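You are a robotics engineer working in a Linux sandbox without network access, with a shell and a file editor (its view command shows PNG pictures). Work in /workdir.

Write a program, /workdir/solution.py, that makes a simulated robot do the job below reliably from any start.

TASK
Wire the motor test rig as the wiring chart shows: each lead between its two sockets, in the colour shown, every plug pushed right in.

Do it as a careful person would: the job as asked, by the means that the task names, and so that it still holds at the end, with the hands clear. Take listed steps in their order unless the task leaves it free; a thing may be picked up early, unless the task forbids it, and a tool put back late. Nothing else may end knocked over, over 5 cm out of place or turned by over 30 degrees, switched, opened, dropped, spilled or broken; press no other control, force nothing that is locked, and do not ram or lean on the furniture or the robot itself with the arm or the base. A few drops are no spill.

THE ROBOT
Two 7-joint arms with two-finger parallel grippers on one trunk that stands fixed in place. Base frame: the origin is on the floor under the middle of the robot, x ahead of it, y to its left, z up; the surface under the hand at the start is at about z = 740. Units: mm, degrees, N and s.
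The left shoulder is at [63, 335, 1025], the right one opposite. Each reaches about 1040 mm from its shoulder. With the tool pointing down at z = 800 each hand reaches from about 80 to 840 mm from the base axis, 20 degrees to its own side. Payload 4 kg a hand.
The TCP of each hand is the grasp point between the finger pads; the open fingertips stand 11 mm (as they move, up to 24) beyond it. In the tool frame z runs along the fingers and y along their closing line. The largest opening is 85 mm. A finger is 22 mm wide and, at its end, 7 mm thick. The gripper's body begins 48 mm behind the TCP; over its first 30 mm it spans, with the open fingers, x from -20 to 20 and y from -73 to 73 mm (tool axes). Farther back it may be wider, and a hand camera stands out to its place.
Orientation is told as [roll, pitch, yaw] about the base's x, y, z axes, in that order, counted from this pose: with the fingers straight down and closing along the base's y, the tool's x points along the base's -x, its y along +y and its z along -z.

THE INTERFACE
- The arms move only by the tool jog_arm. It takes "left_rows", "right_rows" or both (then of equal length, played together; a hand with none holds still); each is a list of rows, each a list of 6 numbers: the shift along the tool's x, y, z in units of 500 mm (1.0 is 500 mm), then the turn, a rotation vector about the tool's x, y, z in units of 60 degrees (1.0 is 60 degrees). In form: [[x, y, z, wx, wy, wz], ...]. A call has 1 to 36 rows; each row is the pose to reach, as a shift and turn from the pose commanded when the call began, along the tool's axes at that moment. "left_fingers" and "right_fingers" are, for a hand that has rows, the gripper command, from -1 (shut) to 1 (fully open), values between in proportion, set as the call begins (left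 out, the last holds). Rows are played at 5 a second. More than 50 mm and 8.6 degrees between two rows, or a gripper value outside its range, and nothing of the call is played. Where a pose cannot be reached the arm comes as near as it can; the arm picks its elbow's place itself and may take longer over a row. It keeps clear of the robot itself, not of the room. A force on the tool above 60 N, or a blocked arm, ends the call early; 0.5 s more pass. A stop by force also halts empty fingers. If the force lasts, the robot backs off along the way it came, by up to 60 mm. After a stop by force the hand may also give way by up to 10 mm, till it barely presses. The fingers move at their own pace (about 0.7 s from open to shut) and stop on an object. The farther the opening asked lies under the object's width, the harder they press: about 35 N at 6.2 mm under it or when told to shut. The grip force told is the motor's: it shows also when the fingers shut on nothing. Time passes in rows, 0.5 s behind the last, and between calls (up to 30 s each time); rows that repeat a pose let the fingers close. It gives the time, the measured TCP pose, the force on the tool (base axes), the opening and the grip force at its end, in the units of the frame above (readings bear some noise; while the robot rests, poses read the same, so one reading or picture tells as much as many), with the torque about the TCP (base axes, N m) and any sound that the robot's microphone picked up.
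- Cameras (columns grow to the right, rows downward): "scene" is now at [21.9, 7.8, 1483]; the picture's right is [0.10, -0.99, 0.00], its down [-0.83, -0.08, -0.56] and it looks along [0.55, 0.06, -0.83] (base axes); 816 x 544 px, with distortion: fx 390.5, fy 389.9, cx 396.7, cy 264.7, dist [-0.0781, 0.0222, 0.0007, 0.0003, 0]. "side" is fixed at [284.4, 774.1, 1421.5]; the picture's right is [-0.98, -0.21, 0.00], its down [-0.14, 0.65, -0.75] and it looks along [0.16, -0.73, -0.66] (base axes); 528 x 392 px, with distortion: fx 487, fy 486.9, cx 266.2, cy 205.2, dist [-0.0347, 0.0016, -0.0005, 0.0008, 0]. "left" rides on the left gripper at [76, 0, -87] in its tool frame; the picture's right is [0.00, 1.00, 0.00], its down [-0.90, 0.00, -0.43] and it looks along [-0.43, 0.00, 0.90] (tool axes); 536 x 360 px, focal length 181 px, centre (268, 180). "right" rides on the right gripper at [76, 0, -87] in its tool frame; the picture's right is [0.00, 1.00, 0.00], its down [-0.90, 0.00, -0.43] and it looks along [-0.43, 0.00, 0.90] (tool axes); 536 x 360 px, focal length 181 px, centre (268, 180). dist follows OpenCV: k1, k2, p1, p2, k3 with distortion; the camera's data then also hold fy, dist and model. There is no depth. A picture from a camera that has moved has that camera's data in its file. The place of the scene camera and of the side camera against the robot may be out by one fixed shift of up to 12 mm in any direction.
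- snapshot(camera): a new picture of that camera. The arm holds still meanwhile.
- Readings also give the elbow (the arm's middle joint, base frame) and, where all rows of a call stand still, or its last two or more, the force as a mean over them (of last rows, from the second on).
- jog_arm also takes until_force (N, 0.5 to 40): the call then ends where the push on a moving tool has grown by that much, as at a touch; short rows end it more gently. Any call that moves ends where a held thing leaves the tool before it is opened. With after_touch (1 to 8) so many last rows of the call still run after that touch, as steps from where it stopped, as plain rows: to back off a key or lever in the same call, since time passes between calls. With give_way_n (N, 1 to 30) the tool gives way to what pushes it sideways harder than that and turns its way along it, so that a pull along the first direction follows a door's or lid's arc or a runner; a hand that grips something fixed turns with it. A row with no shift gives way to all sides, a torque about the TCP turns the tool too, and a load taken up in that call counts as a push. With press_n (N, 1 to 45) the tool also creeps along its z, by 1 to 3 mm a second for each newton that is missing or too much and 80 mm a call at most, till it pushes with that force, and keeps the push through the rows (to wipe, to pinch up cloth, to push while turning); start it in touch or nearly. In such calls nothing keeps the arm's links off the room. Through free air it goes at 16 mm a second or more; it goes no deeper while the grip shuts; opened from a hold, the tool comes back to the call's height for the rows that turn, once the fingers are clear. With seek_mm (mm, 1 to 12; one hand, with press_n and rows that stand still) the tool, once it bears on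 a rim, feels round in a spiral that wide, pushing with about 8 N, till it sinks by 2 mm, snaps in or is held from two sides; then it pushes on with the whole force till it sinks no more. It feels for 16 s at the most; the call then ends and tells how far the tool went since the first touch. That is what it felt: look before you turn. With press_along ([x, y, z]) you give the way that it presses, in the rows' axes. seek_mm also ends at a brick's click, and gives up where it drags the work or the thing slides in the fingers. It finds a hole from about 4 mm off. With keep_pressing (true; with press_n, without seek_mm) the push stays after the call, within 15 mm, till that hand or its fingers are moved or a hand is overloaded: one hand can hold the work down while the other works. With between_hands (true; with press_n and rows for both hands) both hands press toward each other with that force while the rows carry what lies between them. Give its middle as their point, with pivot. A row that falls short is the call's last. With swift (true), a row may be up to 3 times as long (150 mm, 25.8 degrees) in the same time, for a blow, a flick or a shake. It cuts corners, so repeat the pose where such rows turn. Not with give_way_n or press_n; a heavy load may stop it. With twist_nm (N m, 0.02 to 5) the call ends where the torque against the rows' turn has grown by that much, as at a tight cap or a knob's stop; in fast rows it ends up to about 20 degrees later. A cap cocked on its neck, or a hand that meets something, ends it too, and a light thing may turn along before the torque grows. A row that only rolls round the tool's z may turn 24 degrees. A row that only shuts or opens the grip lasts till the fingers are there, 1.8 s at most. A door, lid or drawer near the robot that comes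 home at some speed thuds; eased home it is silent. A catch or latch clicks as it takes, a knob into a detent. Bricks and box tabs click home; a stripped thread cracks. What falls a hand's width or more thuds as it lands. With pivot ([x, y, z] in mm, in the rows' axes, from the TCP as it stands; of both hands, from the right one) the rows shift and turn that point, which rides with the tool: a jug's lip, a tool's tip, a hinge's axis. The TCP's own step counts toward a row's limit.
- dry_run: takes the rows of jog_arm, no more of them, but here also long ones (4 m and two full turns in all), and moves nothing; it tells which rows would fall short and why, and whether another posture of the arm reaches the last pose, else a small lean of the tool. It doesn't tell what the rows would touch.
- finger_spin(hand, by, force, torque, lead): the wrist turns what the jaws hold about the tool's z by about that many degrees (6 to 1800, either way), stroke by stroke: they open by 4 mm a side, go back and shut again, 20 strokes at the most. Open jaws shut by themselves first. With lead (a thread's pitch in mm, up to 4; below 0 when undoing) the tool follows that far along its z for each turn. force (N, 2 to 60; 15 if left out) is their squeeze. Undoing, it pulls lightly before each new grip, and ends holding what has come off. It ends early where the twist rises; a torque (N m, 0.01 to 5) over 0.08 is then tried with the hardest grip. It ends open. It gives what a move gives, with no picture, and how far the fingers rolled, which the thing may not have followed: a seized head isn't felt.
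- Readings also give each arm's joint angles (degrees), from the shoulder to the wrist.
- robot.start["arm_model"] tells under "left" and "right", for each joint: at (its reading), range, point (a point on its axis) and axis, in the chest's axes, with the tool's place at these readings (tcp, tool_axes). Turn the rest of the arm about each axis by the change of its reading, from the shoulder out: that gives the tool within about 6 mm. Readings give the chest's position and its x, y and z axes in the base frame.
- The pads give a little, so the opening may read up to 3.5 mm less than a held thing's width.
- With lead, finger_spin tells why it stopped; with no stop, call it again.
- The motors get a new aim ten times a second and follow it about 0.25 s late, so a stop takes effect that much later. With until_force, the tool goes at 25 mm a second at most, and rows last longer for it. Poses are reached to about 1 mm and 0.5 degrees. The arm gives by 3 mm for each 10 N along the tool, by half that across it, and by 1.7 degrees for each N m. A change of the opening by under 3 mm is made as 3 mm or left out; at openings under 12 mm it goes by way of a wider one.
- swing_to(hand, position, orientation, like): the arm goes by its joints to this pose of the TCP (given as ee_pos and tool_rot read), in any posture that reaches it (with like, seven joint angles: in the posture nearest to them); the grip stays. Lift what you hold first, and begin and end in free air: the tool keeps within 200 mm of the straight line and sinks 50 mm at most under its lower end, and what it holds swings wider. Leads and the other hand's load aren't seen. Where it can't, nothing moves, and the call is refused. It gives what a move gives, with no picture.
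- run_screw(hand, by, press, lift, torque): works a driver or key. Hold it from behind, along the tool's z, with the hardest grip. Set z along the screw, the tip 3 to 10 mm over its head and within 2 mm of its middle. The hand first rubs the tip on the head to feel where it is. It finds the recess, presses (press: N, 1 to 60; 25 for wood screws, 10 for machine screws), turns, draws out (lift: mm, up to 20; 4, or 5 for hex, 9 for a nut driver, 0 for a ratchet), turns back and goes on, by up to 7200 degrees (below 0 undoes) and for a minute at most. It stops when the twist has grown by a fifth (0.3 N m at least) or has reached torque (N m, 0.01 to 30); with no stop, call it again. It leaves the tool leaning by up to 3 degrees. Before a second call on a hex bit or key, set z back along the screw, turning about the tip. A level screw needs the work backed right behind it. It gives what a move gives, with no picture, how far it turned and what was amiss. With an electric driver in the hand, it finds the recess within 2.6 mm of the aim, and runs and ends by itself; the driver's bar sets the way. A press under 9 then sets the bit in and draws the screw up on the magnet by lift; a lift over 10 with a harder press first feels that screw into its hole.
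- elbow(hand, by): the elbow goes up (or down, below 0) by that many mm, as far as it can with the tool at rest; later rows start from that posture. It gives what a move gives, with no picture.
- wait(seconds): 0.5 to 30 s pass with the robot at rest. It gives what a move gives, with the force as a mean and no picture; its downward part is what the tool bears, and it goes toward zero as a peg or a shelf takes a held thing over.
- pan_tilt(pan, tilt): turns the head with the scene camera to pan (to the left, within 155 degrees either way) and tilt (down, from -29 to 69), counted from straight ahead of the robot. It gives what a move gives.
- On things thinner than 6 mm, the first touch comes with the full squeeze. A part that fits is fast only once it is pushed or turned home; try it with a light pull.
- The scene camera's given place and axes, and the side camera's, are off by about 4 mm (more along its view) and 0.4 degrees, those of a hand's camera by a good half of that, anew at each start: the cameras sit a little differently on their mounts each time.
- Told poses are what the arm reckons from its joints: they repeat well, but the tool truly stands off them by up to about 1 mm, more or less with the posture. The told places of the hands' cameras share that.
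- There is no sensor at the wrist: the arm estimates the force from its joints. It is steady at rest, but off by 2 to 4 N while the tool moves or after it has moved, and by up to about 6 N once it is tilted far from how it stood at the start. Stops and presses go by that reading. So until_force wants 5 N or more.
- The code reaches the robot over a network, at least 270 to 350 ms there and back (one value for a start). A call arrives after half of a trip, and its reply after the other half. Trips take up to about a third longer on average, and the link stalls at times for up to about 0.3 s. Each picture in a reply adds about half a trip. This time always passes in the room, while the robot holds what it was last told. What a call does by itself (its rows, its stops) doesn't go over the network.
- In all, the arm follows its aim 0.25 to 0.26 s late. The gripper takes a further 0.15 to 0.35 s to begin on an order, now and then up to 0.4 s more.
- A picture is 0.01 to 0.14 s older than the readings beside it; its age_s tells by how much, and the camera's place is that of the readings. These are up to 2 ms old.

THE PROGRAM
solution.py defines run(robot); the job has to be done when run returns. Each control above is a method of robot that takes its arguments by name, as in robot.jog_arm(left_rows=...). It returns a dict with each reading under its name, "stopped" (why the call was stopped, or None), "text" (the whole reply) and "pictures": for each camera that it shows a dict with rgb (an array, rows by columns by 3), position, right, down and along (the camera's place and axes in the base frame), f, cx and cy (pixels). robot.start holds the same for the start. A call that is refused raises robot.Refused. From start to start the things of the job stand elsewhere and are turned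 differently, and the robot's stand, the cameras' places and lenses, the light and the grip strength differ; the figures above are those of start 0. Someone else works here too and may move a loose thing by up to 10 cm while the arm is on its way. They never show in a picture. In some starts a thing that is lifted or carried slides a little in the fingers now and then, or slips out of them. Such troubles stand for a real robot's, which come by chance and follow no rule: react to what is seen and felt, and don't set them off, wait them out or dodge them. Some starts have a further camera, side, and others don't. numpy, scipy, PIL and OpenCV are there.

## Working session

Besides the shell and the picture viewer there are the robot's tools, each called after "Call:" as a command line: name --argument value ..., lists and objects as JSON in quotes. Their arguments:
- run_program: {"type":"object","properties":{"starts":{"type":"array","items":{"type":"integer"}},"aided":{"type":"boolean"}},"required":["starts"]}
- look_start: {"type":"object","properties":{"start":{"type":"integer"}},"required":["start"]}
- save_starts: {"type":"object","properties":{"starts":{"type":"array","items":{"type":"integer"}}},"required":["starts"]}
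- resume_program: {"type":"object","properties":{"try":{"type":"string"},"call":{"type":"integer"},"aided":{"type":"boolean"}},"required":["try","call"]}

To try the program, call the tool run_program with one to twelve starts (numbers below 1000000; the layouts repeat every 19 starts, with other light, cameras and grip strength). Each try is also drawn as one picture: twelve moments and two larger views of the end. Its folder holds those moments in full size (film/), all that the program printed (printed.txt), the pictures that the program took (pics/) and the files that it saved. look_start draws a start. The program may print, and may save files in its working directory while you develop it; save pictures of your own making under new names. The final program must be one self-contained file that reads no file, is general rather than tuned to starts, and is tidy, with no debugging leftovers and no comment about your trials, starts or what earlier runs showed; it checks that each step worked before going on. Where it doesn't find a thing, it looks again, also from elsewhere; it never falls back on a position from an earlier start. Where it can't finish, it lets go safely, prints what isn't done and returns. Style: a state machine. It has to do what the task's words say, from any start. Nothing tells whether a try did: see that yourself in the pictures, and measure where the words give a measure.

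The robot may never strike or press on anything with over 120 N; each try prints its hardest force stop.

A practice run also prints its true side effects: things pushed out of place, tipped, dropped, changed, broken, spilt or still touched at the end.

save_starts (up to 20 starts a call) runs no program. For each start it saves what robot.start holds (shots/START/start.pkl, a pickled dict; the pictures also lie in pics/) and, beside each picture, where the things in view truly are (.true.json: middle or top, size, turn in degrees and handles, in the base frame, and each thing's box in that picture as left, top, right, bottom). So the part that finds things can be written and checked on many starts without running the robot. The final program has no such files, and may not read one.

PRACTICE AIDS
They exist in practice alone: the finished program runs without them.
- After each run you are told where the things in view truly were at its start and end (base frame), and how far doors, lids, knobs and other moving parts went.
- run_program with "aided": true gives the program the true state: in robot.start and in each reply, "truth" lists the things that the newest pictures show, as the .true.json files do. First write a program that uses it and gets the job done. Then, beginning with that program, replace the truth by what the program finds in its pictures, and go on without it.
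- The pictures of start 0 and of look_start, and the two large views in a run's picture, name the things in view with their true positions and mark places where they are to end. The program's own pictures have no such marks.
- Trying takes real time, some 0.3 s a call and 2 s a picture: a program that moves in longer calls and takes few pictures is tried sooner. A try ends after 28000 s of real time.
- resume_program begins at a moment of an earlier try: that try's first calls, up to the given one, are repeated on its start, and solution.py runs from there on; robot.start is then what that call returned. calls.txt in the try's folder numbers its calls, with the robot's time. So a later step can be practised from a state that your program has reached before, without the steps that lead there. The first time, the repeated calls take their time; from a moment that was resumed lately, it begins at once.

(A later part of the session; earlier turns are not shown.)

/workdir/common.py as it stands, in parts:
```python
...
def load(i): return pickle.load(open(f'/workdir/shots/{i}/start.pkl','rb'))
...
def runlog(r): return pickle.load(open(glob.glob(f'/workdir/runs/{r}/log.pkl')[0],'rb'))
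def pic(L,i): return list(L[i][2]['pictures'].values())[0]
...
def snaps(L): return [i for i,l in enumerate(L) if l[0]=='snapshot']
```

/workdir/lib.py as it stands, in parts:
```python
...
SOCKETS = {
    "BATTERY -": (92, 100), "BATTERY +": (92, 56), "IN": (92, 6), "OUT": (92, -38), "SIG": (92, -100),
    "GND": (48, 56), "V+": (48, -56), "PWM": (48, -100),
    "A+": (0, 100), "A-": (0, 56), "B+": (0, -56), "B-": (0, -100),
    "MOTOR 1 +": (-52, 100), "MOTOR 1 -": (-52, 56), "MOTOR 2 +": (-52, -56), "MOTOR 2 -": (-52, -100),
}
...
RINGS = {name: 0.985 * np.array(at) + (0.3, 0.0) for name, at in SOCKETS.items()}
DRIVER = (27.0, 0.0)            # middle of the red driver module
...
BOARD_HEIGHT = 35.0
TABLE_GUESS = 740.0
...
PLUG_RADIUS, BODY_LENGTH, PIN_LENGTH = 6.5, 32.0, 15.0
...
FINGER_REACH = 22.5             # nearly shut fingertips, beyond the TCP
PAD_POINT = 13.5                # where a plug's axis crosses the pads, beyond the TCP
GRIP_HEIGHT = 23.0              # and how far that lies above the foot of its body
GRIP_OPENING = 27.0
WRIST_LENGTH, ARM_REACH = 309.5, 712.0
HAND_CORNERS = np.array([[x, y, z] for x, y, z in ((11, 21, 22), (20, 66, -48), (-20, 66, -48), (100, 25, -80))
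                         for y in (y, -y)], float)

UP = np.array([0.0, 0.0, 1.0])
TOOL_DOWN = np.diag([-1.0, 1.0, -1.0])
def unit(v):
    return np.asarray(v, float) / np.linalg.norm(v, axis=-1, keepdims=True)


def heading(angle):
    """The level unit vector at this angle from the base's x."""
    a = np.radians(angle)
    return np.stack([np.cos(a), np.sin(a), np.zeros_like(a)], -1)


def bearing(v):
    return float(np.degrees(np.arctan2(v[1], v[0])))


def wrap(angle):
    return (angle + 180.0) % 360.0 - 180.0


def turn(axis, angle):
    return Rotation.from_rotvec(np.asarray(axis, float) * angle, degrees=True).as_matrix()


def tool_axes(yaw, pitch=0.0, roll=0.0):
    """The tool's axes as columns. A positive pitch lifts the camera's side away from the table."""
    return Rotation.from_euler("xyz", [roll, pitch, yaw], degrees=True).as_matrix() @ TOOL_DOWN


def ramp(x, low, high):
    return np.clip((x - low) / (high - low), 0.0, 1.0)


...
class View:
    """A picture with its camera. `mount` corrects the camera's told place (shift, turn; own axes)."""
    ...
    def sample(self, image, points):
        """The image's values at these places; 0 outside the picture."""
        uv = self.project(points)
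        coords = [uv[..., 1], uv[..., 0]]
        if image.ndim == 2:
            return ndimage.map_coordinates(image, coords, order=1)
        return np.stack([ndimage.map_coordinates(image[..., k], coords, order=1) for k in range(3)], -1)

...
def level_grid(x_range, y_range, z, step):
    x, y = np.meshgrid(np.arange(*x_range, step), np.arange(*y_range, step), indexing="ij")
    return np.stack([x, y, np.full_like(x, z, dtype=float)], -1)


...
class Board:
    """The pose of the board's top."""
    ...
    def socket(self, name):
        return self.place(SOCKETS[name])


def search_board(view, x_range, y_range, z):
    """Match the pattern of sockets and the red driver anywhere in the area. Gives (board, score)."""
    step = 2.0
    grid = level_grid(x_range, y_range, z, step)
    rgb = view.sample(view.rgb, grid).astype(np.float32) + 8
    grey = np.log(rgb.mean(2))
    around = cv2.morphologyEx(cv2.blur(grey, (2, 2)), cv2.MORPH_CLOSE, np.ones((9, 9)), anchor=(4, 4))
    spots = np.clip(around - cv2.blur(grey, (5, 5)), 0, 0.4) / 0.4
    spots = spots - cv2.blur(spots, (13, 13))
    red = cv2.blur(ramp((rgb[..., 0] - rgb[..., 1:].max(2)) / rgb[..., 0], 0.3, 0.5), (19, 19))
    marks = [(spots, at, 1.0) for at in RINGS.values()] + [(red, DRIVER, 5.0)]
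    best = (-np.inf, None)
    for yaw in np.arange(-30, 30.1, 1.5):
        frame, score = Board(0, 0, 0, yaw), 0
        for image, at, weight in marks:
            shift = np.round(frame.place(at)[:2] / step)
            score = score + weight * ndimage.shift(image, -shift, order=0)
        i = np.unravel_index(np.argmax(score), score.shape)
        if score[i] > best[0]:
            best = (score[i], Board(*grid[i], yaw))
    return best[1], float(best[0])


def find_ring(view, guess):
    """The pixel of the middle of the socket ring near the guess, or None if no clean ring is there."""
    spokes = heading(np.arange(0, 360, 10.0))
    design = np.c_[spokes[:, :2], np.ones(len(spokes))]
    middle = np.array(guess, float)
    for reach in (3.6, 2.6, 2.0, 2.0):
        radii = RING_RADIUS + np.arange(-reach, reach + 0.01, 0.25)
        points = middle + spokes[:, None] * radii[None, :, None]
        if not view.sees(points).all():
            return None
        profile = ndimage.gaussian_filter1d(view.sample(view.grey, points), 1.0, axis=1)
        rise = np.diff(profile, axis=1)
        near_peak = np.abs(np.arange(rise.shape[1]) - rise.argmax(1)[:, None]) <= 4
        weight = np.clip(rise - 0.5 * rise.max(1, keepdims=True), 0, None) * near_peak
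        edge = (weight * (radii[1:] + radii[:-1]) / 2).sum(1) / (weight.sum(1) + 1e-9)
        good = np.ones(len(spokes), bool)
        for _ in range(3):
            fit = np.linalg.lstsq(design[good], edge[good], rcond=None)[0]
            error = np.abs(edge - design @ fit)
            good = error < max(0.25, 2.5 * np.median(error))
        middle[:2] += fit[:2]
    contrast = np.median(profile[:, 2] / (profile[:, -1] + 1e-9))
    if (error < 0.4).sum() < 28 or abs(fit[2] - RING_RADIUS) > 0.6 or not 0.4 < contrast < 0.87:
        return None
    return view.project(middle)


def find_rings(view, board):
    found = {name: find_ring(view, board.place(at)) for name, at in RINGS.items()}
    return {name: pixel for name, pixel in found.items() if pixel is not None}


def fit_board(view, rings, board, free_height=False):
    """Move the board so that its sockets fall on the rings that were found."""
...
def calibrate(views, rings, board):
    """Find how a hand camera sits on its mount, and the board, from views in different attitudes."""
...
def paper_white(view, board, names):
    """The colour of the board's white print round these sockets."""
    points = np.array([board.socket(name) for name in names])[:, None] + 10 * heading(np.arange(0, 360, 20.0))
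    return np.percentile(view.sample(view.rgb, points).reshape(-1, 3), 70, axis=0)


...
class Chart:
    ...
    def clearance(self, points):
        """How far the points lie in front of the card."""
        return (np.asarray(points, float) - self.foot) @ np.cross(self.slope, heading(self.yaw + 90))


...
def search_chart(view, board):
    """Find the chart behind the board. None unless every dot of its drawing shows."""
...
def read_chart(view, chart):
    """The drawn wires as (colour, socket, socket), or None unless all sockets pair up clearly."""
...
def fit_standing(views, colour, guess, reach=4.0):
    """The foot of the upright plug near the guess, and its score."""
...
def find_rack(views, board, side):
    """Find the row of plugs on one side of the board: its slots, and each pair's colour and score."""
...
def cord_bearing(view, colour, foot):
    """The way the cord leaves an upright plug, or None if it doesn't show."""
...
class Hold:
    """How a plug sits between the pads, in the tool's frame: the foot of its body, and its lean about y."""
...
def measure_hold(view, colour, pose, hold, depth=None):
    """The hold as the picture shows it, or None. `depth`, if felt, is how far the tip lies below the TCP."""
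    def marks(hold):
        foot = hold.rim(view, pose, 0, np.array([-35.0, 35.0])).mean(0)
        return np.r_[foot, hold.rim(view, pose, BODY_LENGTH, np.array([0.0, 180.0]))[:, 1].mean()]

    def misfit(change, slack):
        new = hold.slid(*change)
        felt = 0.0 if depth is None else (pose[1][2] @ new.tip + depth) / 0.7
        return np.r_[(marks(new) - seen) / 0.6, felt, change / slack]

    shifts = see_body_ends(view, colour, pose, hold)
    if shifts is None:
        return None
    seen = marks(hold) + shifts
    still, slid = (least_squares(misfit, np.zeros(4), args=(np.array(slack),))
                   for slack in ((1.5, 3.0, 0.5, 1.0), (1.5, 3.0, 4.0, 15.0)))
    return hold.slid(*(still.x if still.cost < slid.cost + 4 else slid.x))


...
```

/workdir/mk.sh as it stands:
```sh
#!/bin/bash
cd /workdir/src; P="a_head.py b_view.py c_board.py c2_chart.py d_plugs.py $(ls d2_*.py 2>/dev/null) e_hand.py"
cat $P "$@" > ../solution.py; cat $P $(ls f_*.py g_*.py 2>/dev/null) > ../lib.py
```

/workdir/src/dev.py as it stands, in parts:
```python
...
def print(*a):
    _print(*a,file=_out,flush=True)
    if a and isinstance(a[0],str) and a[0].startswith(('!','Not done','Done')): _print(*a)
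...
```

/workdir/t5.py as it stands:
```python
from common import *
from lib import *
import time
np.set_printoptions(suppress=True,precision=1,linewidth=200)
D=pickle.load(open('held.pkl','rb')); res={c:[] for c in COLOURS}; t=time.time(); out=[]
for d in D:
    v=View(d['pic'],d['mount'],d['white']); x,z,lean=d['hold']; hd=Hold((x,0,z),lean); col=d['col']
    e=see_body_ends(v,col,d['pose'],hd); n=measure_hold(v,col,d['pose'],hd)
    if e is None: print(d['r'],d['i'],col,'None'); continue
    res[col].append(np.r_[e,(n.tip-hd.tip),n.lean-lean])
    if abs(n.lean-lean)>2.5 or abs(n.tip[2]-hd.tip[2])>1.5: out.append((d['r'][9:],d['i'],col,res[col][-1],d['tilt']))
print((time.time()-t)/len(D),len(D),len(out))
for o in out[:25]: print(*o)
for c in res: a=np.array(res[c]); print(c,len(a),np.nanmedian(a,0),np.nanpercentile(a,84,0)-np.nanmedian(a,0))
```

View /workdir/start0/pics/000_scene.png

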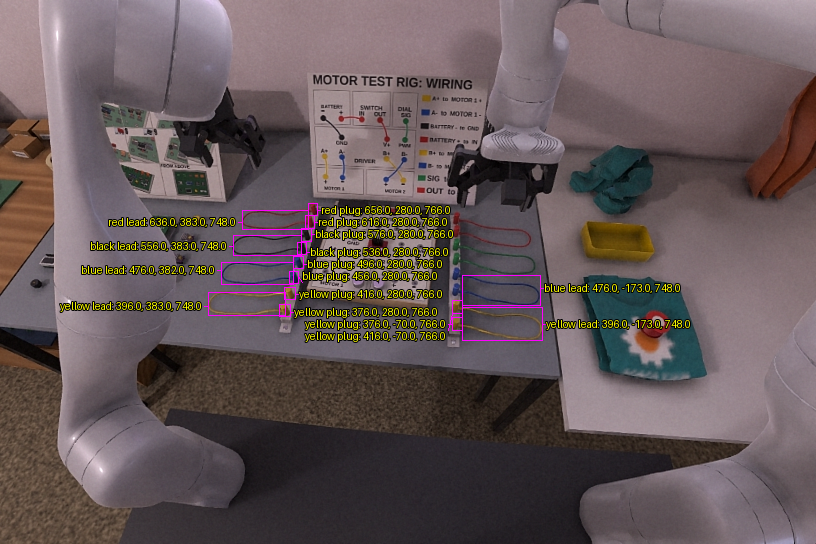

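```bash
cd /workdir && ls runs; ls runs/006_start5; cat src/x1.py; python t5.py; cat held_data.py
```

```text
003_start0
004_start0
005_start0
005_start18
005_start2
005_start5
006_start10
006_start11
006_start12
006_start13
006_start14
006_start2
006_start3
006_start4
006_start6
006_start7
006_start8
006_start9
007_start14
008_start14
009_start14
def run(robot):
    h=Hand(robot,'left'); R=tool_axes(58.5)
    c=np.array([514.8,94.8,824.8])
    for off,seek in [((0,0),10),((1.5,0),10),((0,1.5),10),((-2.5,0),10),((0,-2.5),10),((2.5,2.5),10),((-3.5,0),10),((3.5,0),10),((0,3.5),10),((1,0),0),((0,1),0),((2,0),0)]:
        g=c+R@np.r_[off,0]
        h.move((g+[0,0,4],R),step=8); h.move(g+[0,0,2],g-[0,0,8],step=2,until_force=6); a=h.position-c; t=h.reply['t']
        if seek: h.press(seek,seek_mm=5)
        b=h.position-c; t=h.reply['t']-t; s0=h.heard('snap')
        h.jog([h.aim]*8,press_n=20,give_way_n=1); d=h.position-c; s=h.heard('snap')
        print('!',off,seek,(R.T@a).round(1),(R.T@b).round(1),round(t),s0,(R.T@d).round(1),s,h.reply['left_tool_rot'],h.reply['left_wrist_force'])
        if not (s or s0):
            if d[2]>-6: h.move(h.aim[0]+[0,0,10]); h.settle(); continue
        h.grip(24); h.move(h.aim[0]+[0,0,12]); h.settle(); h.move((c-[0,0,15],R),step=10); h.grip(0); h.move(c+[0,0,4],step=3); h.settle()
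0.13501787529541895 208 12
14 186 yellow [  0.5  -0.5  14.8  14.1   0.5 -10.2  26.9] 1
14 212 blue [ 1.2  0.5 13.5 10.6  1.  -8.6 20.5] -1
2 328 red [ 2.   0.8 -3.2 -3.3  1.5  1.7 -5.4] -1
2 330 red [ 3.2  1.2 -2.  -3.1  2.5  0.8 -4.9] -1
3 65 black [ 1.2  1.  15.  10.6  1.  -9.2 20.9] 1
3 79 black [ 1.5  0.  15.  12.6  1.2 -9.7 24.3] 1
6 89 black [  0.5   2.8  21.2  15.8   0.3 -15.5  34. ] 0
7 41 blue [-1.5 -5.2  3.8 11.2 -1.2 -2.4 17.4] 15
7 43 blue [-1.5 -6.  -3.8  5.7 -1.2  3.2  7.1] 15
7 89 black [ -0.5   0.8  18.2  17.1  -0.5 -13.8  33.8] 0
8 41 blue [ 1.5  0.  14.2 11.5  1.2 -9.2 22.5] 1
9 110 black [-2.   2.2 16.2  9.3 -1.6 -9.9 19.5] 1
yellow 68 [ 0.2  0.2 -0.5 -0.1  0.2  0.1 -0.4] [1.8 0.8 0.8 0.6 1.4 0.1 0.4]
blue 44 [-0.2  0.2 -0.9 -0.1 -0.2  0.1 -0.6] [2.  0.5 1.3 1.2 1.5 0.1 1.5]
green 22 [-0.2  0.5 -0.2 -0.4 -0.2  0.  -0.7] [2.4 0.5 0.9 0.7 1.8 0.1 0.5]
red 50 [-0.2  0.2 -0.8 -0.1 -0.2  0.1 -0.6] [2.  1.  1.  0.5 1.6 0.1 0.3]
black 24 [-0.2  0.8  0.  -0.2 -0.2  0.  -0.4] [ 1.8  0.6 15.   9.9  1.4  0.1 20.4]
import sys,re,glob
from common import *
from lib import *
def arr(s): return np.array(s.strip('[]').split(),float)
D=[]
for r in sorted(glob.glob('runs/006*')):
    r=r[5:]
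    if '13' in r: continue
    L=runlog(r); txt=open(f'runs/{r}/printed.txt').read()
    M=dict(zip(('left','right'),re.findall(r'mount (\[.*?\]) .*\n(\[.*\])',txt)))
    for blk in txt.split('===== ')[1:]:
        h,k,col=blk.split()[:3]
        ids=[int(x) for x in re.findall(r'#(\d+) snapshot',blk)]
        tip=re.search(r'tip (\[.*?\])',blk); pl=re.search(r'plan .* (\S+)\n',blk)
        if not tip or 'LOST' in blk or abs(arr(tip.group(1))[2]-51)>1.6: continue
        tip=arr(tip.group(1)); lean=-float(pl.group(1)); hd=Hold(0,0,lean); f=tip+15*hd.axis
        for i in ids[1:3]:
            rep=L[i-1][2]; ro,pi,ya=rep[h+'_tool_rot']; pose=(np.array(rep[h+'_ee_pos']),tool_axes(ya,pi,ro))
            c=[(np.linalg.norm(np.array(t['centre'])-(pose[0]+28*pose[1][:,2])),t['tilt']) for t in L[i][2]['truth'] if 'tilt' in t]
            D.append(dict(r=r,i=i,h=h,col=col,pic=pic(L,i),mount=arr(M[h][0]),white=arr(M[h][1]),pose=pose,hold=(f[0],f[2],lean),tilt=min(c)[1] if c and min(c)[0]<12 else -1))
pickle.dump(D,open('held.pkl','wb'))ls: cannot access 'runs/006_start5': No such file or directory
```

```bash
cd /workdir && python - <<'E'
from common import *
from lib import *
np.set_printoptions(suppress=True,precision=2,linewidth=200)
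L=runlog('006_start10')
# convergence: change of the measured pose between a move's end and the snapshot that follows
d=[]
for i in snaps(L):
    if L[i][1]['camera']=='scene' or L[i-1][0]!='jog_arm': continue
    h=L[i][1]['camera']; r=L[i-1][2]; ro,pi,ya=r[h+'_tool_rot']; R=tool_axes(ya,pi,ro)
    d.append(R.T@(np.array(pic(L,i)['position'])-r[h+'_ee_pos']))
d=np.array(d); print(np.median(d,0),np.abs(d-np.median(d,0)).max(0),np.percentile(np.abs(d-np.median(d,0)),90,axis=0))
print(L[5][2]['text']); print(L[5][2].keys())
for i in range(19):
    s=load(i); print(i,s['left_joint angles'],s['right_joint angles'])
for j in load(0)['arm_model']['left']['joints']: print(j)
E
grep -h "^touch" runs/006_start1[0-2]/printed.txt | head -20 | tr '\n' ' '
```

```text
[ 75.36   0.89 -87.09] [1.14 3.12 1.22] [0.71 2.46 0.62]
taken
dict_keys(['stopped', 'text', 'taken', 'truth', 'pictures'])
0 [29.4, 35.8, 61.6, 79.4, -31.2, 82.9, -148.9] [13.8, 22.7, -26.1, 79.2, 9.9, 80.3, 140.1]
1 [-1.4, 33.0, -40.9, 75.1, 21.4, 79.4, 141.4] [-35.6, 33.4, -76.7, 83.9, 32.4, 87.9, 140.0]
2 [10.0, 23.3, -31.3, 80.8, 12.1, 79.3, 138.5] [-38.5, 34.3, -75.2, 92.4, 33.7, 79.6, 139.5]
3 [132.3, -45.6, 79.4, 92.7, 44.9, 95.6, 128.2] [17.2, 23.7, -22.9, 79.4, 9.1, 78.8, 139.9]
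4 [-32.0, 34.5, -73.5, 85.2, 33.0, 84.8, 138.3] [-8.6, 17.6, -44.9, 83.4, 12.4, 84.0, 143.8]
5 [9.6, 23.1, 35.3, 86.6, -13.5, 74.5, -152.8] [42.3, 18.5, -2.8, 82.6, 1.0, 78.9, 135.0]
6 [-36.2, 25.2, -67.0, 81.4, 23.0, 88.3, 150.6] [-18.8, 15.3, -50.8, 89.6, 11.9, 80.6, 147.1]
7 [-40.4, 26.4, -69.7, 87.8, 24.9, 83.2, 149.6] [0.3, 35.0, -39.9, 76.6, 22.1, 76.1, 139.8]
8 [116.0, -38.8, 74.5, 94.0, 37.4, 96.5, 139.2] [36.3, 16.6, -8.1, 86.0, 2.4, 77.7, 135.6]
9 [21.8, 32.8, 53.4, 77.0, -26.0, 82.8, -149.7] [17.9, 25.9, -24.2, 80.6, 10.6, 75.7, 137.5]
10 [-20.4, 26.3, -48.4, 87.9, 20.1, 74.9, 149.6] [-3.7, 32.4, -41.1, 78.5, 21.1, 76.7, 142.4]
11 [-6.2, 19.6, -24.5, 85.3, 8.2, 76.9, 161.1] [-13.2, 31.5, -48.8, 83.8, 24.0, 75.6, 142.6]
12 [-12.1, 29.7, -47.6, 80.2, 21.9, 79.4, 144.4] [-4.5, 19.1, -42.3, 83.5, 12.7, 82.5, 142.1]
13 [18.5, 22.1, -20.1, 75.7, 7.5, 83.5, 141.8] [-38.8, 34.8, -82.9, 82.5, 34.5, 92.1, 138.8]
14 [-33.0, 30.4, -60.9, 82.5, 26.5, 82.4, 152.0] [-8.0, 17.8, -44.6, 82.7, 12.4, 84.6, 143.6]
15 [-1.3, 23.4, -44.7, 82.5, 16.5, 80.7, 136.4] [-9.2, 17.7, -44.5, 87.4, 12.5, 79.9, 143.8]
16 [-20.3, 25.4, -47.3, 87.6, 19.0, 75.3, 150.8] [-3.7, 19.0, -41.3, 84.0, 12.5, 81.8, 142.3]
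17 [4.2, 12.2, -22.8, 84.2, 4.7, 84.5, 153.0] [-19.0, 19.3, -56.8, 88.1, 16.2, 81.3, 141.2]
18 [8.8, 18.0, -25.1, 83.5, 7.6, 80.2, 145.8] [-34.0, 33.7, -75.3, 84.3, 32.5, 86.6, 139.4]
touch [-0.25  0.49 -1.38] touch [-1.3  -1.1  -2.11] touch [-1.06  0.89 -2.18] touch [ 0.09 -0.36 -1.06] touch [ 0.22  0.04 -7.39] touch [ 0.42  0.05 -3.52] touch [ 1.53  3.38 -3.99] touch [ 1.38  0.99 -5.34] touch [ 0.01 -0.43 -0.51] touch [-1.72  1.5  -1.15] touch [ 0.04 -0.9  -1.29] touch [ 0.13 -0.03 -0.83] touch [-0.07 -0.42 -1.33] touch [-0.23 -1.05 -1.17] touch [-1.28  1.59 -1.69] touch [-0.15  0.19 -2.03] touch [ 0.54  0.29 -1.19] touch [-0.56  1.7  -6.52] touch [-0.17  0.09 -1.42] touch [ 0.61  0.74 -1.74] Traceback (most recent call last):
  File "<stdin>", line 15, in <module>
KeyError: 'joints'
```

```bash
cd /workdir && python - <<'E'
from common import *
from lib import *
np.set_printoptions(suppress=True,precision=2,linewidth=200)
L=runlog('006_start10')
for hh in ('left','right'):
  d=[]
  for i in snaps(L):
    if L[i][1]['camera']!=hh or L[i-1][0]!='jog_arm': continue
    h=hh; r=L[i-1][2]; ro,pi,ya=r[h+'_tool_rot']; R=tool_axes(ya,pi,ro)
    d.append(R.T@(np.array(pic(L,i)['position'])-r[h+'_ee_pos']))
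  d=np.array(d); print(np.median(d,0),np.abs(d-np.median(d,0)).max(0),np.percentile(np.abs(d-np.median(d,0)),90,axis=0))
print(L[1][2]['text'])
print(load(0)['arm_model'])
for r in ('006_start10','006_start3','006_start9','006_start2'):
  L=runlog(r); i=snaps(L)[0]; print(L[i-1][2]['left_joint angles'],L[i-1][2]['right_joint angles'],L[i-1][2]['left_elbow'],L[i-1][2]['right_elbow'])
E
```

```text
[ 75.24  -1.37 -87.26] [1.26 0.86 0.87] [0.62 0.43 0.61]
[ 75.52   1.31 -86.92] [0.99 0.72 1.38] [0.78 0.39 0.5 ]
t: 3.5
left_ee_pos: [349.6, 479.6, 1030.1]
left_tool_rot: [0.0, 0.1, 79.9]
left_wrist_force: [0.7, 0.4, 1.0]
left_ft_torque: [-0.18, 0.24, 0.0]
left_opening: 85.3
left_finger_force: 0.0
left_joint angles: [-52.1, 5.4, -26.7, 104.7, 2.5, 70.6, 124.7]
left_elbow: [78.1, 362.9, 1444.1]
right_ee_pos: [519.8, -157.0, 1003.7]
right_tool_rot: [0.2, 0.0, 0.1]
right_wrist_force: [0.0, -0.4, 0.0]
right_ft_torque: [0.2, 0.0, 0.05]
right_opening: 85.3
right_finger_force: 0.0
right_joint angles: [-3.6, 32.4, -41.1, 78.5, 21.1, 76.7, 142.4]
right_elbow: [281.1, -351.1, 1382.0]
left joints allow a turn about the tool's z of: [50.0, -300.0]
chest position: [0.1, 0.1, 1024.7]
chest axes: [[1.0, 0.0, 0.0], [0.0, 1.0, 0.0], [0.0, 0.0, 1.0]]
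head pan, tilt: [-10.4, 58.4]
{'left': {'at': [29.41, 35.75, 61.62, 79.37, -31.15, 82.88, -148.87], 'range': [[-175.0, 175.0], [-126.0, 126.0], [-175.0, 175.0], [2.0, 145.0], [-175.0, 175.0], [-117.0, 117.0], [-175.0, 175.0]], 'point': [[60.0, 330.0, -128.4], [62.6, 334.7, 0.0], [172.9, 279.9, 170.7], [282.4, 214.6, 338.2], [461.8, 316.9, 309.2], [551.8, 371.3, 296.2], [551.9, 371.3, 128.7]], 'axis': [[0.0, 0.0, -1.0], [0.491, 0.8711, 0.0], [0.509, -0.2869, 0.8115], [-0.3886, 0.7646, 0.5141], [0.8488, 0.5142, -0.1232], [-0.5181, 0.8553, 0.0009], [0.0002, 0.0011, -1.0]], 'slides': [False, False, False, False, False, False, False], 'tcp': [552.0, 371.5, -13.3], 'tool_axes': [[-1.0, -0.0014, -0.0002], [-0.0014, 1.0, 0.0011], [0.0002, 0.0011, -1.0]]}, 'right': {'at': [13.84, 22.69, -26.09, 79.18, 9.91, 80.35, 140.11], 'range': [[-175.0, 175.0], [-126.0, 126.0], [-175.0, 175.0], [2.0, 145.0], [-175.0, 175.0], [-117.0, 117.0], [-175.0, 175.0]], 'point': [[60.0, -330.0, -128.4], [61.3, -335.2, 0.0], [141.6, -322.0, 194.1], [216.5, -297.7, 389.3], [370.4, -161.1, 355.6], [450.5, -94.1, 337.9], [450.5, -93.9, 170.4]], 'axis': [[0.0, 0.0, 1.0], [-0.2392, 0.971, 0.0], [-0.3745, -0.0922, -0.9226], [-0.6088, 0.775, 0.1696], [-0.7572, -0.6315, 0.167], [-0.6405, 0.768, -0.0001], [-0.0006, -0.0003, 1.0]], 'slides': [False, False, False, False, False, False, False], 'tcp': [450.6, -93.8, 28.4], 'tool_axes': [[-1.0, 0.0012, -0.0006], [0.0012, 1.0, 0.0003], [0.0006, 0.0003, -1.0]]}}
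[-52.0, 5.4, -26.7, 104.6, 2.6, 70.7, 124.7] [-44.7, 4.7, -18.0, 105.1, 1.2, 70.3, 126.4] [78.1, 362.9, 1444.1] [78.9, -357.0, 1444.1]
[84.9, -35.4, 76.7, 107.2, 34.7, 83.2, 84.8] [-21.6, 4.1, 6.4, 105.4, -0.4, 70.6, 128.1] [49.2, 568.9, 1370.8] [85.9, -346.0, 1444.1]
[-16.7, 3.8, 11.6, 105.7, -0.7, 70.5, 128.5] [-23.0, 3.9, 5.3, 105.7, -0.6, 70.3, 128.6] [86.1, 344.1, 1445.3] [85.1, -346.1, 1445.1]
[-29.4, 4.2, -1.9, 105.4, 0.0, 70.5, 127.4] [-84.7, 12.0, -67.1, 103.9, 11.7, 71.7, 114.3] [84.0, 350.1, 1444.0] [57.9, -412.9, 1437.8]
```

```bash
cd /workdir && cat > src/e_hand.py <<'E'
# ---------------------------------------------------------------------------------------- the arms

class Hand:
    """One arm with its gripper and camera."""

    def __init__(self, robot, name):
        self.robot, self.name = robot, name
        self.side = 1 if name == "left" else -1
        self.shoulder = np.array([63.0, 335.0 * self.side, 1025.0])
        self.mount, self.white = np.zeros(6), None
        self.misses = []            # how far from the aim plugs went home, in the tool's axes
        self.reply = robot.start

    @property
    def position(self):
        return np.array(self.reply[self.name + "_ee_pos"], float)

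    @property
    def axes(self):
        roll, pitch, yaw = self.reply[self.name + "_tool_rot"]
        return tool_axes(yaw, pitch, roll)

    @property
    def pose(self):
        return self.position, self.axes

    @property
    def opening(self):
        return self.reply[self.name + "_opening"]

    @property
    def bias(self):
        return np.median([np.zeros(3)] + self.misses, axis=0)

    def wound(self, place, yaw):
        """How far the last joint is wound up with this yaw: it is at its ends near 0 and 360."""
        return (self.side * (yaw - bearing(place - self.shoulder))) % 360

    def stretch(self, place, axes):
        """How far the wrist would be beyond easy reach."""
        return np.linalg.norm(place - WRIST_LENGTH * axes[:, 2] - self.shoulder) - ARM_REACH

    def within_reach(self, place, axes):
        """The place, drawn toward the shoulder as far as needed."""
        place = np.array(place, float)
        while self.stretch(place, axes) > 0:
            place[:2] -= 5 * unit((place - WRIST_LENGTH * axes[:, 2] - self.shoulder)[:2])
        return place

    def row_to(self, place, axes):
        origin, frame = self.pose
        angle = Rotation.from_matrix(frame.T @ axes).as_rotvec(degrees=True)
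        return [float(v) for v in np.r_[frame.T @ (place - origin) / 500, angle / 60]]

    def jog(self, poses, opening=None, **options):
        """Play the poses as the rows of one call. True unless it was stopped or fell short."""
        if opening is not None:
            options[self.name + "_fingers"] = float(np.clip(opening / 42.5 - 1, -1, 1))
        options[self.name + "_rows"] = [self.row_to(*pose) for pose in poses]
        self.reply = self.robot.jog_arm(**options)
        return not self.reply["stopped"] and "out of reach" not in self.reply["text"]

    def move(self, *goals, step=35.0, **options):
        """Go in straight lines through the goals, each a place or (place, axes), and come to rest."""
        p0, r0 = self.pose
        poses = []
        for goal in goals:
            p1, r1 = goal if isinstance(goal, tuple) else (goal, r0)
            swing = Rotation.from_matrix(r0.T @ r1).as_rotvec(degrees=True)
            count = int(np.ceil(max(np.linalg.norm(p1 - p0) / step, np.linalg.norm(swing) / 7.0, 1e-6)))
            poses += [(p0 + (p1 - p0) * k / count, r0 @ turn(swing, k / count)) for k in range(1, count + 1)]
            p0, r0 = poses[-1]
        parts = [poses[k:k + 20] for k in range(0, len(poses), 20)]
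        return all(self.jog(part + part[-1:] * 2, **options) for part in parts)

    def travel(self, place, axes, height, **options):
        """Go to the pose at no less than this height, round the way that the last joint allows."""
        start, now = self.pose
        angles = [Rotation.from_matrix(r @ TOOL_DOWN).as_euler("xyz", degrees=True) for r in (now, axes)]
        winding = 180 - self.reply[self.name + "_joint angles"][6]
        winding += wrap(self.wound(start, angles[0][2]) - winding)
        angles[0][2] = bearing(start - self.shoulder) + self.side * winding
        angles[1][2] = bearing(place - self.shoulder) + self.side * self.wound(place, angles[1][2])
        ends = [np.r_[p[:2], max(p[2], height)] for p in (start, place)]
        legs = int(abs(angles[1][2] - angles[0][2]) // 60) + 1
        goals = []
        for share in np.linspace(0, 1, legs + 1):
            roll, pitch, yaw = angles[0] + share * (angles[1] - angles[0])
            goals.append((ends[0] + share * (ends[1] - ends[0]), tool_axes(yaw, pitch, roll)))
        return self.move(*goals, (np.array(place, float), axes), **options)

    def rise(self, by, **options):
        return self.move(self.position + by * UP, **options)

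    def park(self):
        """Go out of the scene camera's view, into a posture that leaves every joint room."""
        place, yaw = [350.0, 480.0 * self.side, 1030.0], 80.0 * self.side
        self.travel(np.array(place), tool_axes(yaw), 1000)
        try:
            self.reply = self.robot.swing_to(hand=self.name, position=place, orientation=[0.0, 0.0, yaw],
                                             like=[-27.0, 5.0, 0.0, 105.0, 0.0, 70.0, 127.0])
        except self.robot.Refused:
            pass

    def grip(self, opening):
        self.jog([self.pose], opening)

    def press(self, force, rows=2, **options):
        """Push straight down."""
        self.jog([self.pose] * rows, press_n=force, press_along=[float(v) for v in -self.axes[2]], **options)

    def heard(self, sound):
        return any(line.startswith("heard") and sound in line for line in self.reply["text"].splitlines())

    def look(self):
        return View(self.robot.snapshot(camera=self.name)["pictures"][self.name], self.mount, self.white)


E
python - <<'E'
import re
p='/workdir/src/c_board.py'; s=open(p).read()
a=s.index('def search_board'); b=s.index('def find_ring(')
s=s[:a]+'''def search_board(view, guess, reach, swing):
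    """Match the pattern of sockets and the red driver within this shift and turn of the guess."""
    step = 2.0
    x, y, z = guess.origin
    grid = level_grid((x - reach - 130, x + reach + 130), (y - reach - 130, y + reach + 130), z, step)
    rgb = view.sample(view.rgb, grid).astype(np.float32) + 8
    grey = np.log(rgb.mean(2))
    around = cv2.morphologyEx(cv2.blur(grey, (2, 2)), cv2.MORPH_CLOSE, np.ones((9, 9)), anchor=(4, 4))
    spots = np.clip(around - cv2.blur(grey, (5, 5)), 0, 0.4) / 0.4
    spots = spots - cv2.blur(spots, (13, 13))
    red = cv2.blur(ramp((rgb[..., 0] - rgb[..., 1:].max(2)) / rgb[..., 0], 0.3, 0.5), (19, 19))
    marks = [(spots, at, 1.0) for at in RINGS.values()] + [(red, DRIVER, 5.0)]
    best = (-np.inf, None)
    for yaw in guess.yaw + np.arange(-swing, swing + 0.1, 1.5):
        frame, score = Board(0, 0, 0, yaw), -100.0 * (np.abs(grid - guess.origin).max(2) > reach)
        for image, at, weight in marks:
            shift = np.round(frame.place(at)[:2] / step)
            score += weight * ndimage.shift(image, -shift, order=0)
        i = np.unravel_index(np.argmax(score), score.shape)
        if score[i] > best[0]:
            best = (score[i], Board(*grid[i], yaw))
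    return best[1], float(best[0])


'''+s[b:]
open(p,'w').write(s)
E
cat > src/h_main.py <<'E'
# ----------------------------------------------------------------------------------------- the job

class End:
    """One plug of a lead: where it stands and where it has to go."""

    def __init__(self, hand, colour, slot, socket):
        self.hand, self.colour, self.slot, self.socket = hand, colour, slot, socket
        self.foot = slot            # None while it is not known to stand anywhere
        self.done, self.tries = False, 0
        self.spin = 0.0


def grip_place(foot, axes):
    """Where the TCP grips the upright plug with this foot."""
    return foot + GRIP_HEIGHT * UP - PAD_POINT * axes[:, 2]


class Wiring:
    """The state machine. Each state is a method that returns the next one."""

    def __init__(self, robot):
        self.robot = robot
        self.hands = [Hand(robot, name) for name in ("left", "right")]
        self.hand = self.board = self.chart = self.end = self.hold = None
        self.wires, self.ends = [], []
        self.unsurveyed = list(self.hands)

    def run(self):
        state = self.study_chart
        while state is not None:
            print('=====', state.__name__, self.end and self.end.socket)
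            state = state()

    # ---- getting to know the rig

    def study_chart(self):
        for hand in self.hands:
            hand.park()
        for pan, tilt in (None, None), (8, 50), (-10, 45), (20, 58), (0, 38):
            if pan is not None:
                self.robot.pan_tilt(pan=pan, tilt=tilt)
            view = View(self.robot.snapshot(camera="scene")["pictures"]["scene"])
            self.board, score = search_board(view, Board(575, 0, TABLE_GUESS + BOARD_HEIGHT, 0), 330, 30)
            self.chart = search_chart(view, self.board)
            self.wires = (self.chart and read_chart(view, self.chart)) or []
            print('chart', pan, score, self.board.pose, len(self.wires))
            if self.wires:
                return self.survey
        return self.finish

    def survey(self):
        """Calibrate the next hand's camera on the board, and list the plugs in the rack on its side."""
        hand = self.take_turn(self.unsurveyed.pop(0))
        side, views, rings = hand.side, [], []
        for offset, yaw, pitch, roll in SURVEY_POSES:
            axes = tool_axes(side * yaw, pitch, side * roll)
            place = hand.within_reach(self.board.origin + np.multiply(offset, (1, side, 1)), axes)
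            hand.travel(place, axes, self.board.origin[2] + (80 if views else 150))
            views.append(hand.look())
            board, _ = search_board(views[-1], self.board, *((12, 1.5) if rings else (40, 6)))
            found = find_rings(views[-1], board)
            if len(found) >= 3:
                self.board = fit_board(views[-1], found, board, free_height=True)
                found = find_rings(views[-1], self.board)
            rings.append(found)
            print(self.board.pose, len(found))
        hand.mount, self.board = calibrate(views, rings, self.board)
        hand.white = views[-1].white = paper_white(views[0], self.board, rings[0])
        print('mount', hand.mount, self.board.pose, 'white', hand.white)
        slots, colours, scores = find_rack(views[-1:], self.board, side)
        print(slots[0], slots[-1], colours, scores)
        for colour, pair in zip(colours, slots.reshape(-1, 2, 3)):
            taken = {end.socket for end in self.ends}
            wires = [wire[1:] for wire in self.wires if wire[0] == colour and wire[1] not in taken]
            if wires:
                sockets = max(wires, key=lambda names: side * sum(SOCKETS[name][1] for name in names))
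                sockets = sorted(sockets, key=lambda name: (SOCKETS[name][0], -side * SOCKETS[name][1]))
                self.ends += [End(hand, colour, slot, socket) for slot, socket in zip(pair, sockets)]
        return self.choose

    def take_turn(self, hand):
        """One arm works at a time, with the other out of its way."""
        if self.hand not in (None, hand):
            self.hand.park()
        self.hand = hand
        return hand

    def choose(self):
        waiting = [end for end in self.ends if not end.done and end.tries < MAX_TRIES]
        if not waiting:
            return self.survey if self.unsurveyed else self.inspect
        self.end = waiting[0]
        self.end.tries += 1
        self.take_turn(self.end.hand)
        return self.find if self.end.foot is not None else self.search

    # ---- from the rack to the socket

    def attitudes(self, foot, target, spin):
        """Yaws for gripping and for inserting, `spin` apart if possible, and a pitch that suits both."""
        hand, best = self.hand, (np.inf,)
        for pitch in range(0, -31, -3):
            for yaw in range(-20, 111, 5):
                for slack in (0, -10, 10, -20, 20):
                    yaws = hand.side * yaw, hand.side * (yaw + slack) + spin
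                    cost = 0.5 * abs(pitch) + 0.3 * abs(slack) + 0.02 * abs(hand.side * yaws[1] - 60)
                    if cost < best[0]:
                        cost += sum(self.strain(at, y, pitch) for at, y in zip((foot, target), yaws))
                        best = min(best, (cost, *yaws, pitch))
        return best[1:]

    def strain(self, foot, yaw, pitch):
        """How awkward it is to hold an upright plug there: the last joint, the reach and the chart count."""
        hand, axes = self.hand, tool_axes(yaw, pitch)
        place = grip_place(foot, axes)
        wound = hand.wound(place, yaw)
        stretch = hand.stretch(np.r_[place[:2], self.board.origin[2] + 95], axes)
        room = self.chart.clearance(place + HAND_CORNERS @ axes.T).min()
        return 3 * max(0, 35 - wound, wound - 140) + 2 * max(0, stretch) + 3 * max(0, 14 - room)

    def find(self):
        """Look closely at the plug where it should stand, and at the way its cord leaves it."""
        hand, end = self.hand, self.end
        yaw, _, pitch = self.attitudes(end.foot, self.board.socket(end.socket), 0)
        axes = tool_axes(yaw, pitch)
        hand.travel(grip_place(end.foot, axes) + 45 * UP + 15 * heading(yaw), axes, self.board.origin[2] + 75,
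                    opening=GRIP_OPENING)
        view = hand.look()
        foot, score = fit_standing([view], end.colour, end.foot)
        cord = cord_bearing(view, end.colour, foot)
        print('plug', foot, foot - end.foot, round(score, 2), 'cord', cord)
        if score < 0.4:
            end.foot = None
            return self.search
        end.foot = foot
        end.spin = 0.0 if cord is None else np.clip(wrap(self.board.yaw + hand.side * CORD_WAY - cord), -45, 45)
        return self.pick

    def pick(self):
        hand, end = self.hand, self.end
        yaw, self.yaw, pitch = self.attitudes(end.foot, self.board.socket(end.socket), end.spin)
        axes = tool_axes(yaw, pitch)
        place = grip_place(end.foot, axes)
        if hand.move((place + 28 * UP, axes)) and hand.move((place, axes), step=12):
            hand.grip(0)
            if 11.0 < hand.opening < 13.6:
                self.hold = Hold(hand.axes.T @ (end.foot - hand.position) * (1, 0, 1), -pitch)
                print('hold', self.hold.foot, self.hold.lean)
                return self.carry
        print('! bad grip', end.socket, hand.opening)
        hand.grip(GRIP_OPENING)
        hand.rise(45)
        return self.choose

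    def over(self, target, height):
        """The pose that holds the plug upright with its tip this high over the target."""
        axes = tool_axes(self.yaw, -self.hold.lean)
        return target + height * UP + axes @ (self.hand.bias - self.hold.tip), axes

    def holding(self):
        return self.hand.opening > 8

    def carry(self):
        hand, end = self.hand, self.end
        end.foot = None
        place, axes = self.over(self.board.socket(end.socket), CARRY_HEIGHT)
        hand.move(hand.position + 25 * UP, np.r_[hand.position[:2], place[2]], (place, axes), step=20)
        self.depth, self.attempts = None, 0
        return self.aim if self.holding() else self.lost

    def aim(self):
        """Correct the hold and the socket's place by pictures from over the socket."""
        hand = self.hand
        board = self.board
        for height in (None, 10):
            if height is not None:
                hand.move(self.over(board.socket(self.end.socket), height), step=12, until_force=12)
            if not self.holding():
                return self.lost
            view = hand.look()
            rings = find_rings(view, board)
            if len(rings) >= 2:
                board = fit_board(view, rings, board)
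            hold = measure_hold(view, self.end.colour, hand.pose, self.hold, self.depth)
            print('aim', len(rings), board.pose - self.board.pose, hold and (hold.tip - self.hold.tip, round(hold.lean - self.hold.lean, 1)))
            self.hold, self.depth = hold or self.hold, None
        self.target = board.socket(self.end.socket)
        return self.insert

    def sunk(self):
        """How far the held plug's tip is below the target's surface."""
        return self.target[2] - (self.hand.position + self.hand.axes @ self.hold.tip)[2]

    def insert(self):
        """Touch down, feel for the hole, and push the plug home while giving way sideways."""
        hand = self.hand
        hand.move(self.over(self.target, 5), step=10, until_force=12)
        hand.move(self.over(self.target, -8), step=2, until_force=6)
        print('touch', round(self.sunk(), 1))
        if self.holding() and self.sunk() > -2.5:
            hand.press(10, seek_mm=4)
        snapped = hand.heard("snap")
        if not self.holding():
            return self.lost
        print('sought', round(self.sunk(), 1), snapped)
        if self.sunk() < 6:
            self.attempts += 1
            self.depth = hand.position[2] - self.target[2]
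            print('! no hole', self.end.socket, round(self.sunk(), 1))
            hand.rise(20)
            return self.aim if self.attempts < 5 else self.put_down
        hand.press(20, rows=8, give_way_n=1)
        snapped |= hand.heard("snap")
        miss = hand.axes.T @ ((hand.position - self.over(self.target, 0)[0]) * (1, 1, 0))
        print('RESULT', self.end.socket, snapped, round(self.sunk(), 1), 'miss', miss, 'bias', hand.bias)
        if snapped:
            hand.misses.append(hand.bias + miss)
        self.end.done = snapped
        hand.grip(GRIP_OPENING)
        hand.rise(50)
        return self.choose if snapped else self.press_home

    def press_home(self):
        """Push on the top of a plug that stands in its socket, with the shut fingertips."""
        hand = self.hand
        top = self.board.socket(self.end.socket) + BODY_LENGTH * UP
        yaw, _, pitch = self.attitudes(top, top, 0)
        axes = tool_axes(yaw, pitch)
        place = top - FINGER_REACH * axes[:, 2]
        hand.travel(place + 20 * UP, axes, top[2] + 45, opening=0)
        hand.move(place - 3 * UP, step=3, until_force=6)
        print('top touch', hand.position - place)
        hand.press(22, rows=8, give_way_n=1)
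        proud = hand.position[2] - place[2]
        self.end.done = hand.heard("snap") or abs(proud) < 2.0
        print('! top', self.end.socket, hand.heard("snap"), round(proud, 1))
        hand.rise(45)
        return self.choose

    def lost(self):
        print('! lost', self.end.socket, self.hand.reply['stopped'], self.hand.position)
        self.hand.rise(30, opening=GRIP_OPENING)
        return self.search

    def put_down(self):
        print('! put down', self.end.socket)
        self.hand.grip(GRIP_OPENING)
        return self.lost

    def search(self):
        hand = self.hand
        print('! search', self.end.socket)
        self.end.tries = MAX_TRIES
        for offset, yaw, pitch in (((20, 175, 130), 90, 0), ((20, 60, 130), 90, 0), ((60, 120, 130), 20, 0), ((-40, 120, 130), 130, 0)):
            axes = tool_axes(hand.side * yaw, pitch)
            place = hand.within_reach(self.board.origin + np.multiply(offset, (1, hand.side, 1)), axes)
            hand.travel(place, axes, self.board.origin[2] + 100, opening=85)
            hand.look()
        return self.choose

    # ---- the end

    def inspect(self):
        for hand in self.hands[::-1]:
            self.take_turn(hand)
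            for offset, yaw, pitch in (((-10, 110, 110), 90, 0), ((60, 110, 110), 90, 0), ((40, 60, 110), 20, 0)):
                axes = tool_axes(hand.side * yaw, pitch)
                place = hand.within_reach(self.board.origin + np.multiply(offset, (1, hand.side, 1)), axes)
                hand.travel(place, axes, self.board.origin[2] + 100, opening=85)
                hand.look()
        return self.finish

    def finish(self):
        if self.hand is not None:
            self.hand.park()
        done = {end.socket for end in self.ends if end.done}
        missing = [name for name in SOCKETS if name not in done]
        print("Not done: no plug is home in " + ", ".join(missing) if missing else "Done: every lead is wired.")
        self.robot.snapshot(camera='scene')


def run(robot):
    Wiring(robot).run()
E
python - <<'E'
p='/workdir/src/a_head.py'; s=open(p).read()
s=s.replace('''UP = np.array''','''# The work.
SURVEY_POSES = (((40, 120, 130), 30, 0, 0), ((10, 30, 90), 45, 20, 0), ((30, 40, 80), 70, 0, 20),
                ((20, 175, 130), 90, 0, 0))     # (from the board, yaw, pitch, roll) for the left hand
CARRY_HEIGHT = 44.0             # of a carried plug's tip over the board
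CORD_WAY = 115.0                # cords are led outward and a little toward the user, away from the free sockets
MAX_TRIES = 6

UP = np.array''',1)
open(p,'w').write(s)
p='/workdir/src/d2_held.py'; s=open(p).read()
s=s.replace('''        return np.r_[(marks(new) - seen) / 0.6, felt, change / slack]''','''        return np.r_[(marks(new) - seen) / blur, felt, change / slack]''')
s=s.replace('''    seen = marks(hold) + shifts
''','''    seen = marks(hold) + shifts
    blur = np.array([0.6, 0.6, 4.0 if abs(shifts[2]) < 10 else 100.0])
''').replace("(1.5, 3.0, 4.0, 15.0)","(1.0, 3.0, 3.0, 15.0)")
open(p,'w').write(s)
E
./mk.sh h_main.py dev.py; python t5.py; python - <<'E'
from common import *
from lib import *
import time
np.set_printoptions(suppress=True,precision=1,linewidth=200)
for r in ('006_start10','006_start3','006_start9','006_start2'):
    L=runlog(r); v=View(pic(L,snaps(L)[0])); t=time.time(); b,s=search_board(v,Board(575,0,775,0),330,30); print(b.pose,s,time.time()-t)
E
```

```text
0.12577797930974227 208 2
7 41 blue [-1.5 -5.2  3.8  9.7 -1.2 -1.1 14.6] 15
7 43 blue [-1.5 -6.  -3.8  7.3 -1.2  1.9 10. ] 15
yellow 68 [ 0.2  0.2 -0.5 -0.2  0.2 -0.  -0.1] [1.8 0.8 0.8 0.6 1.4 0.  0.1]
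blue 44 [-0.2  0.2 -0.9 -0.2 -0.2 -0.  -0.1] [2.  0.5 1.3 1.  1.5 0.  0.1]
green 22 [-0.2  0.5 -0.2 -0.4 -0.2 -0.  -0.1] [2.4 0.5 0.9 0.6 1.8 0.  0.1]
red 50 [-0.2  0.2 -0.8 -0.2 -0.2  0.  -0.1] [2.  1.  1.  0.5 1.6 0.  0.1]
black 24 [-0.2  0.8  0.  -0.6 -0.2 -0.  -0.1] [ 1.8  0.6 15.   0.7  1.4  0.   0.1]
[617.   -2.  775.   -4.5] 13.414981693029404 1.2852809429168701
[561.   58.  775.    4.5] 14.30492228269577 1.2702882289886475
[505.  36. 775.   0.] 13.670258402824402 1.2131061553955078
[ 561.  -106.   775.    -1.5] 14.72496110200882 1.2435834407806396
```

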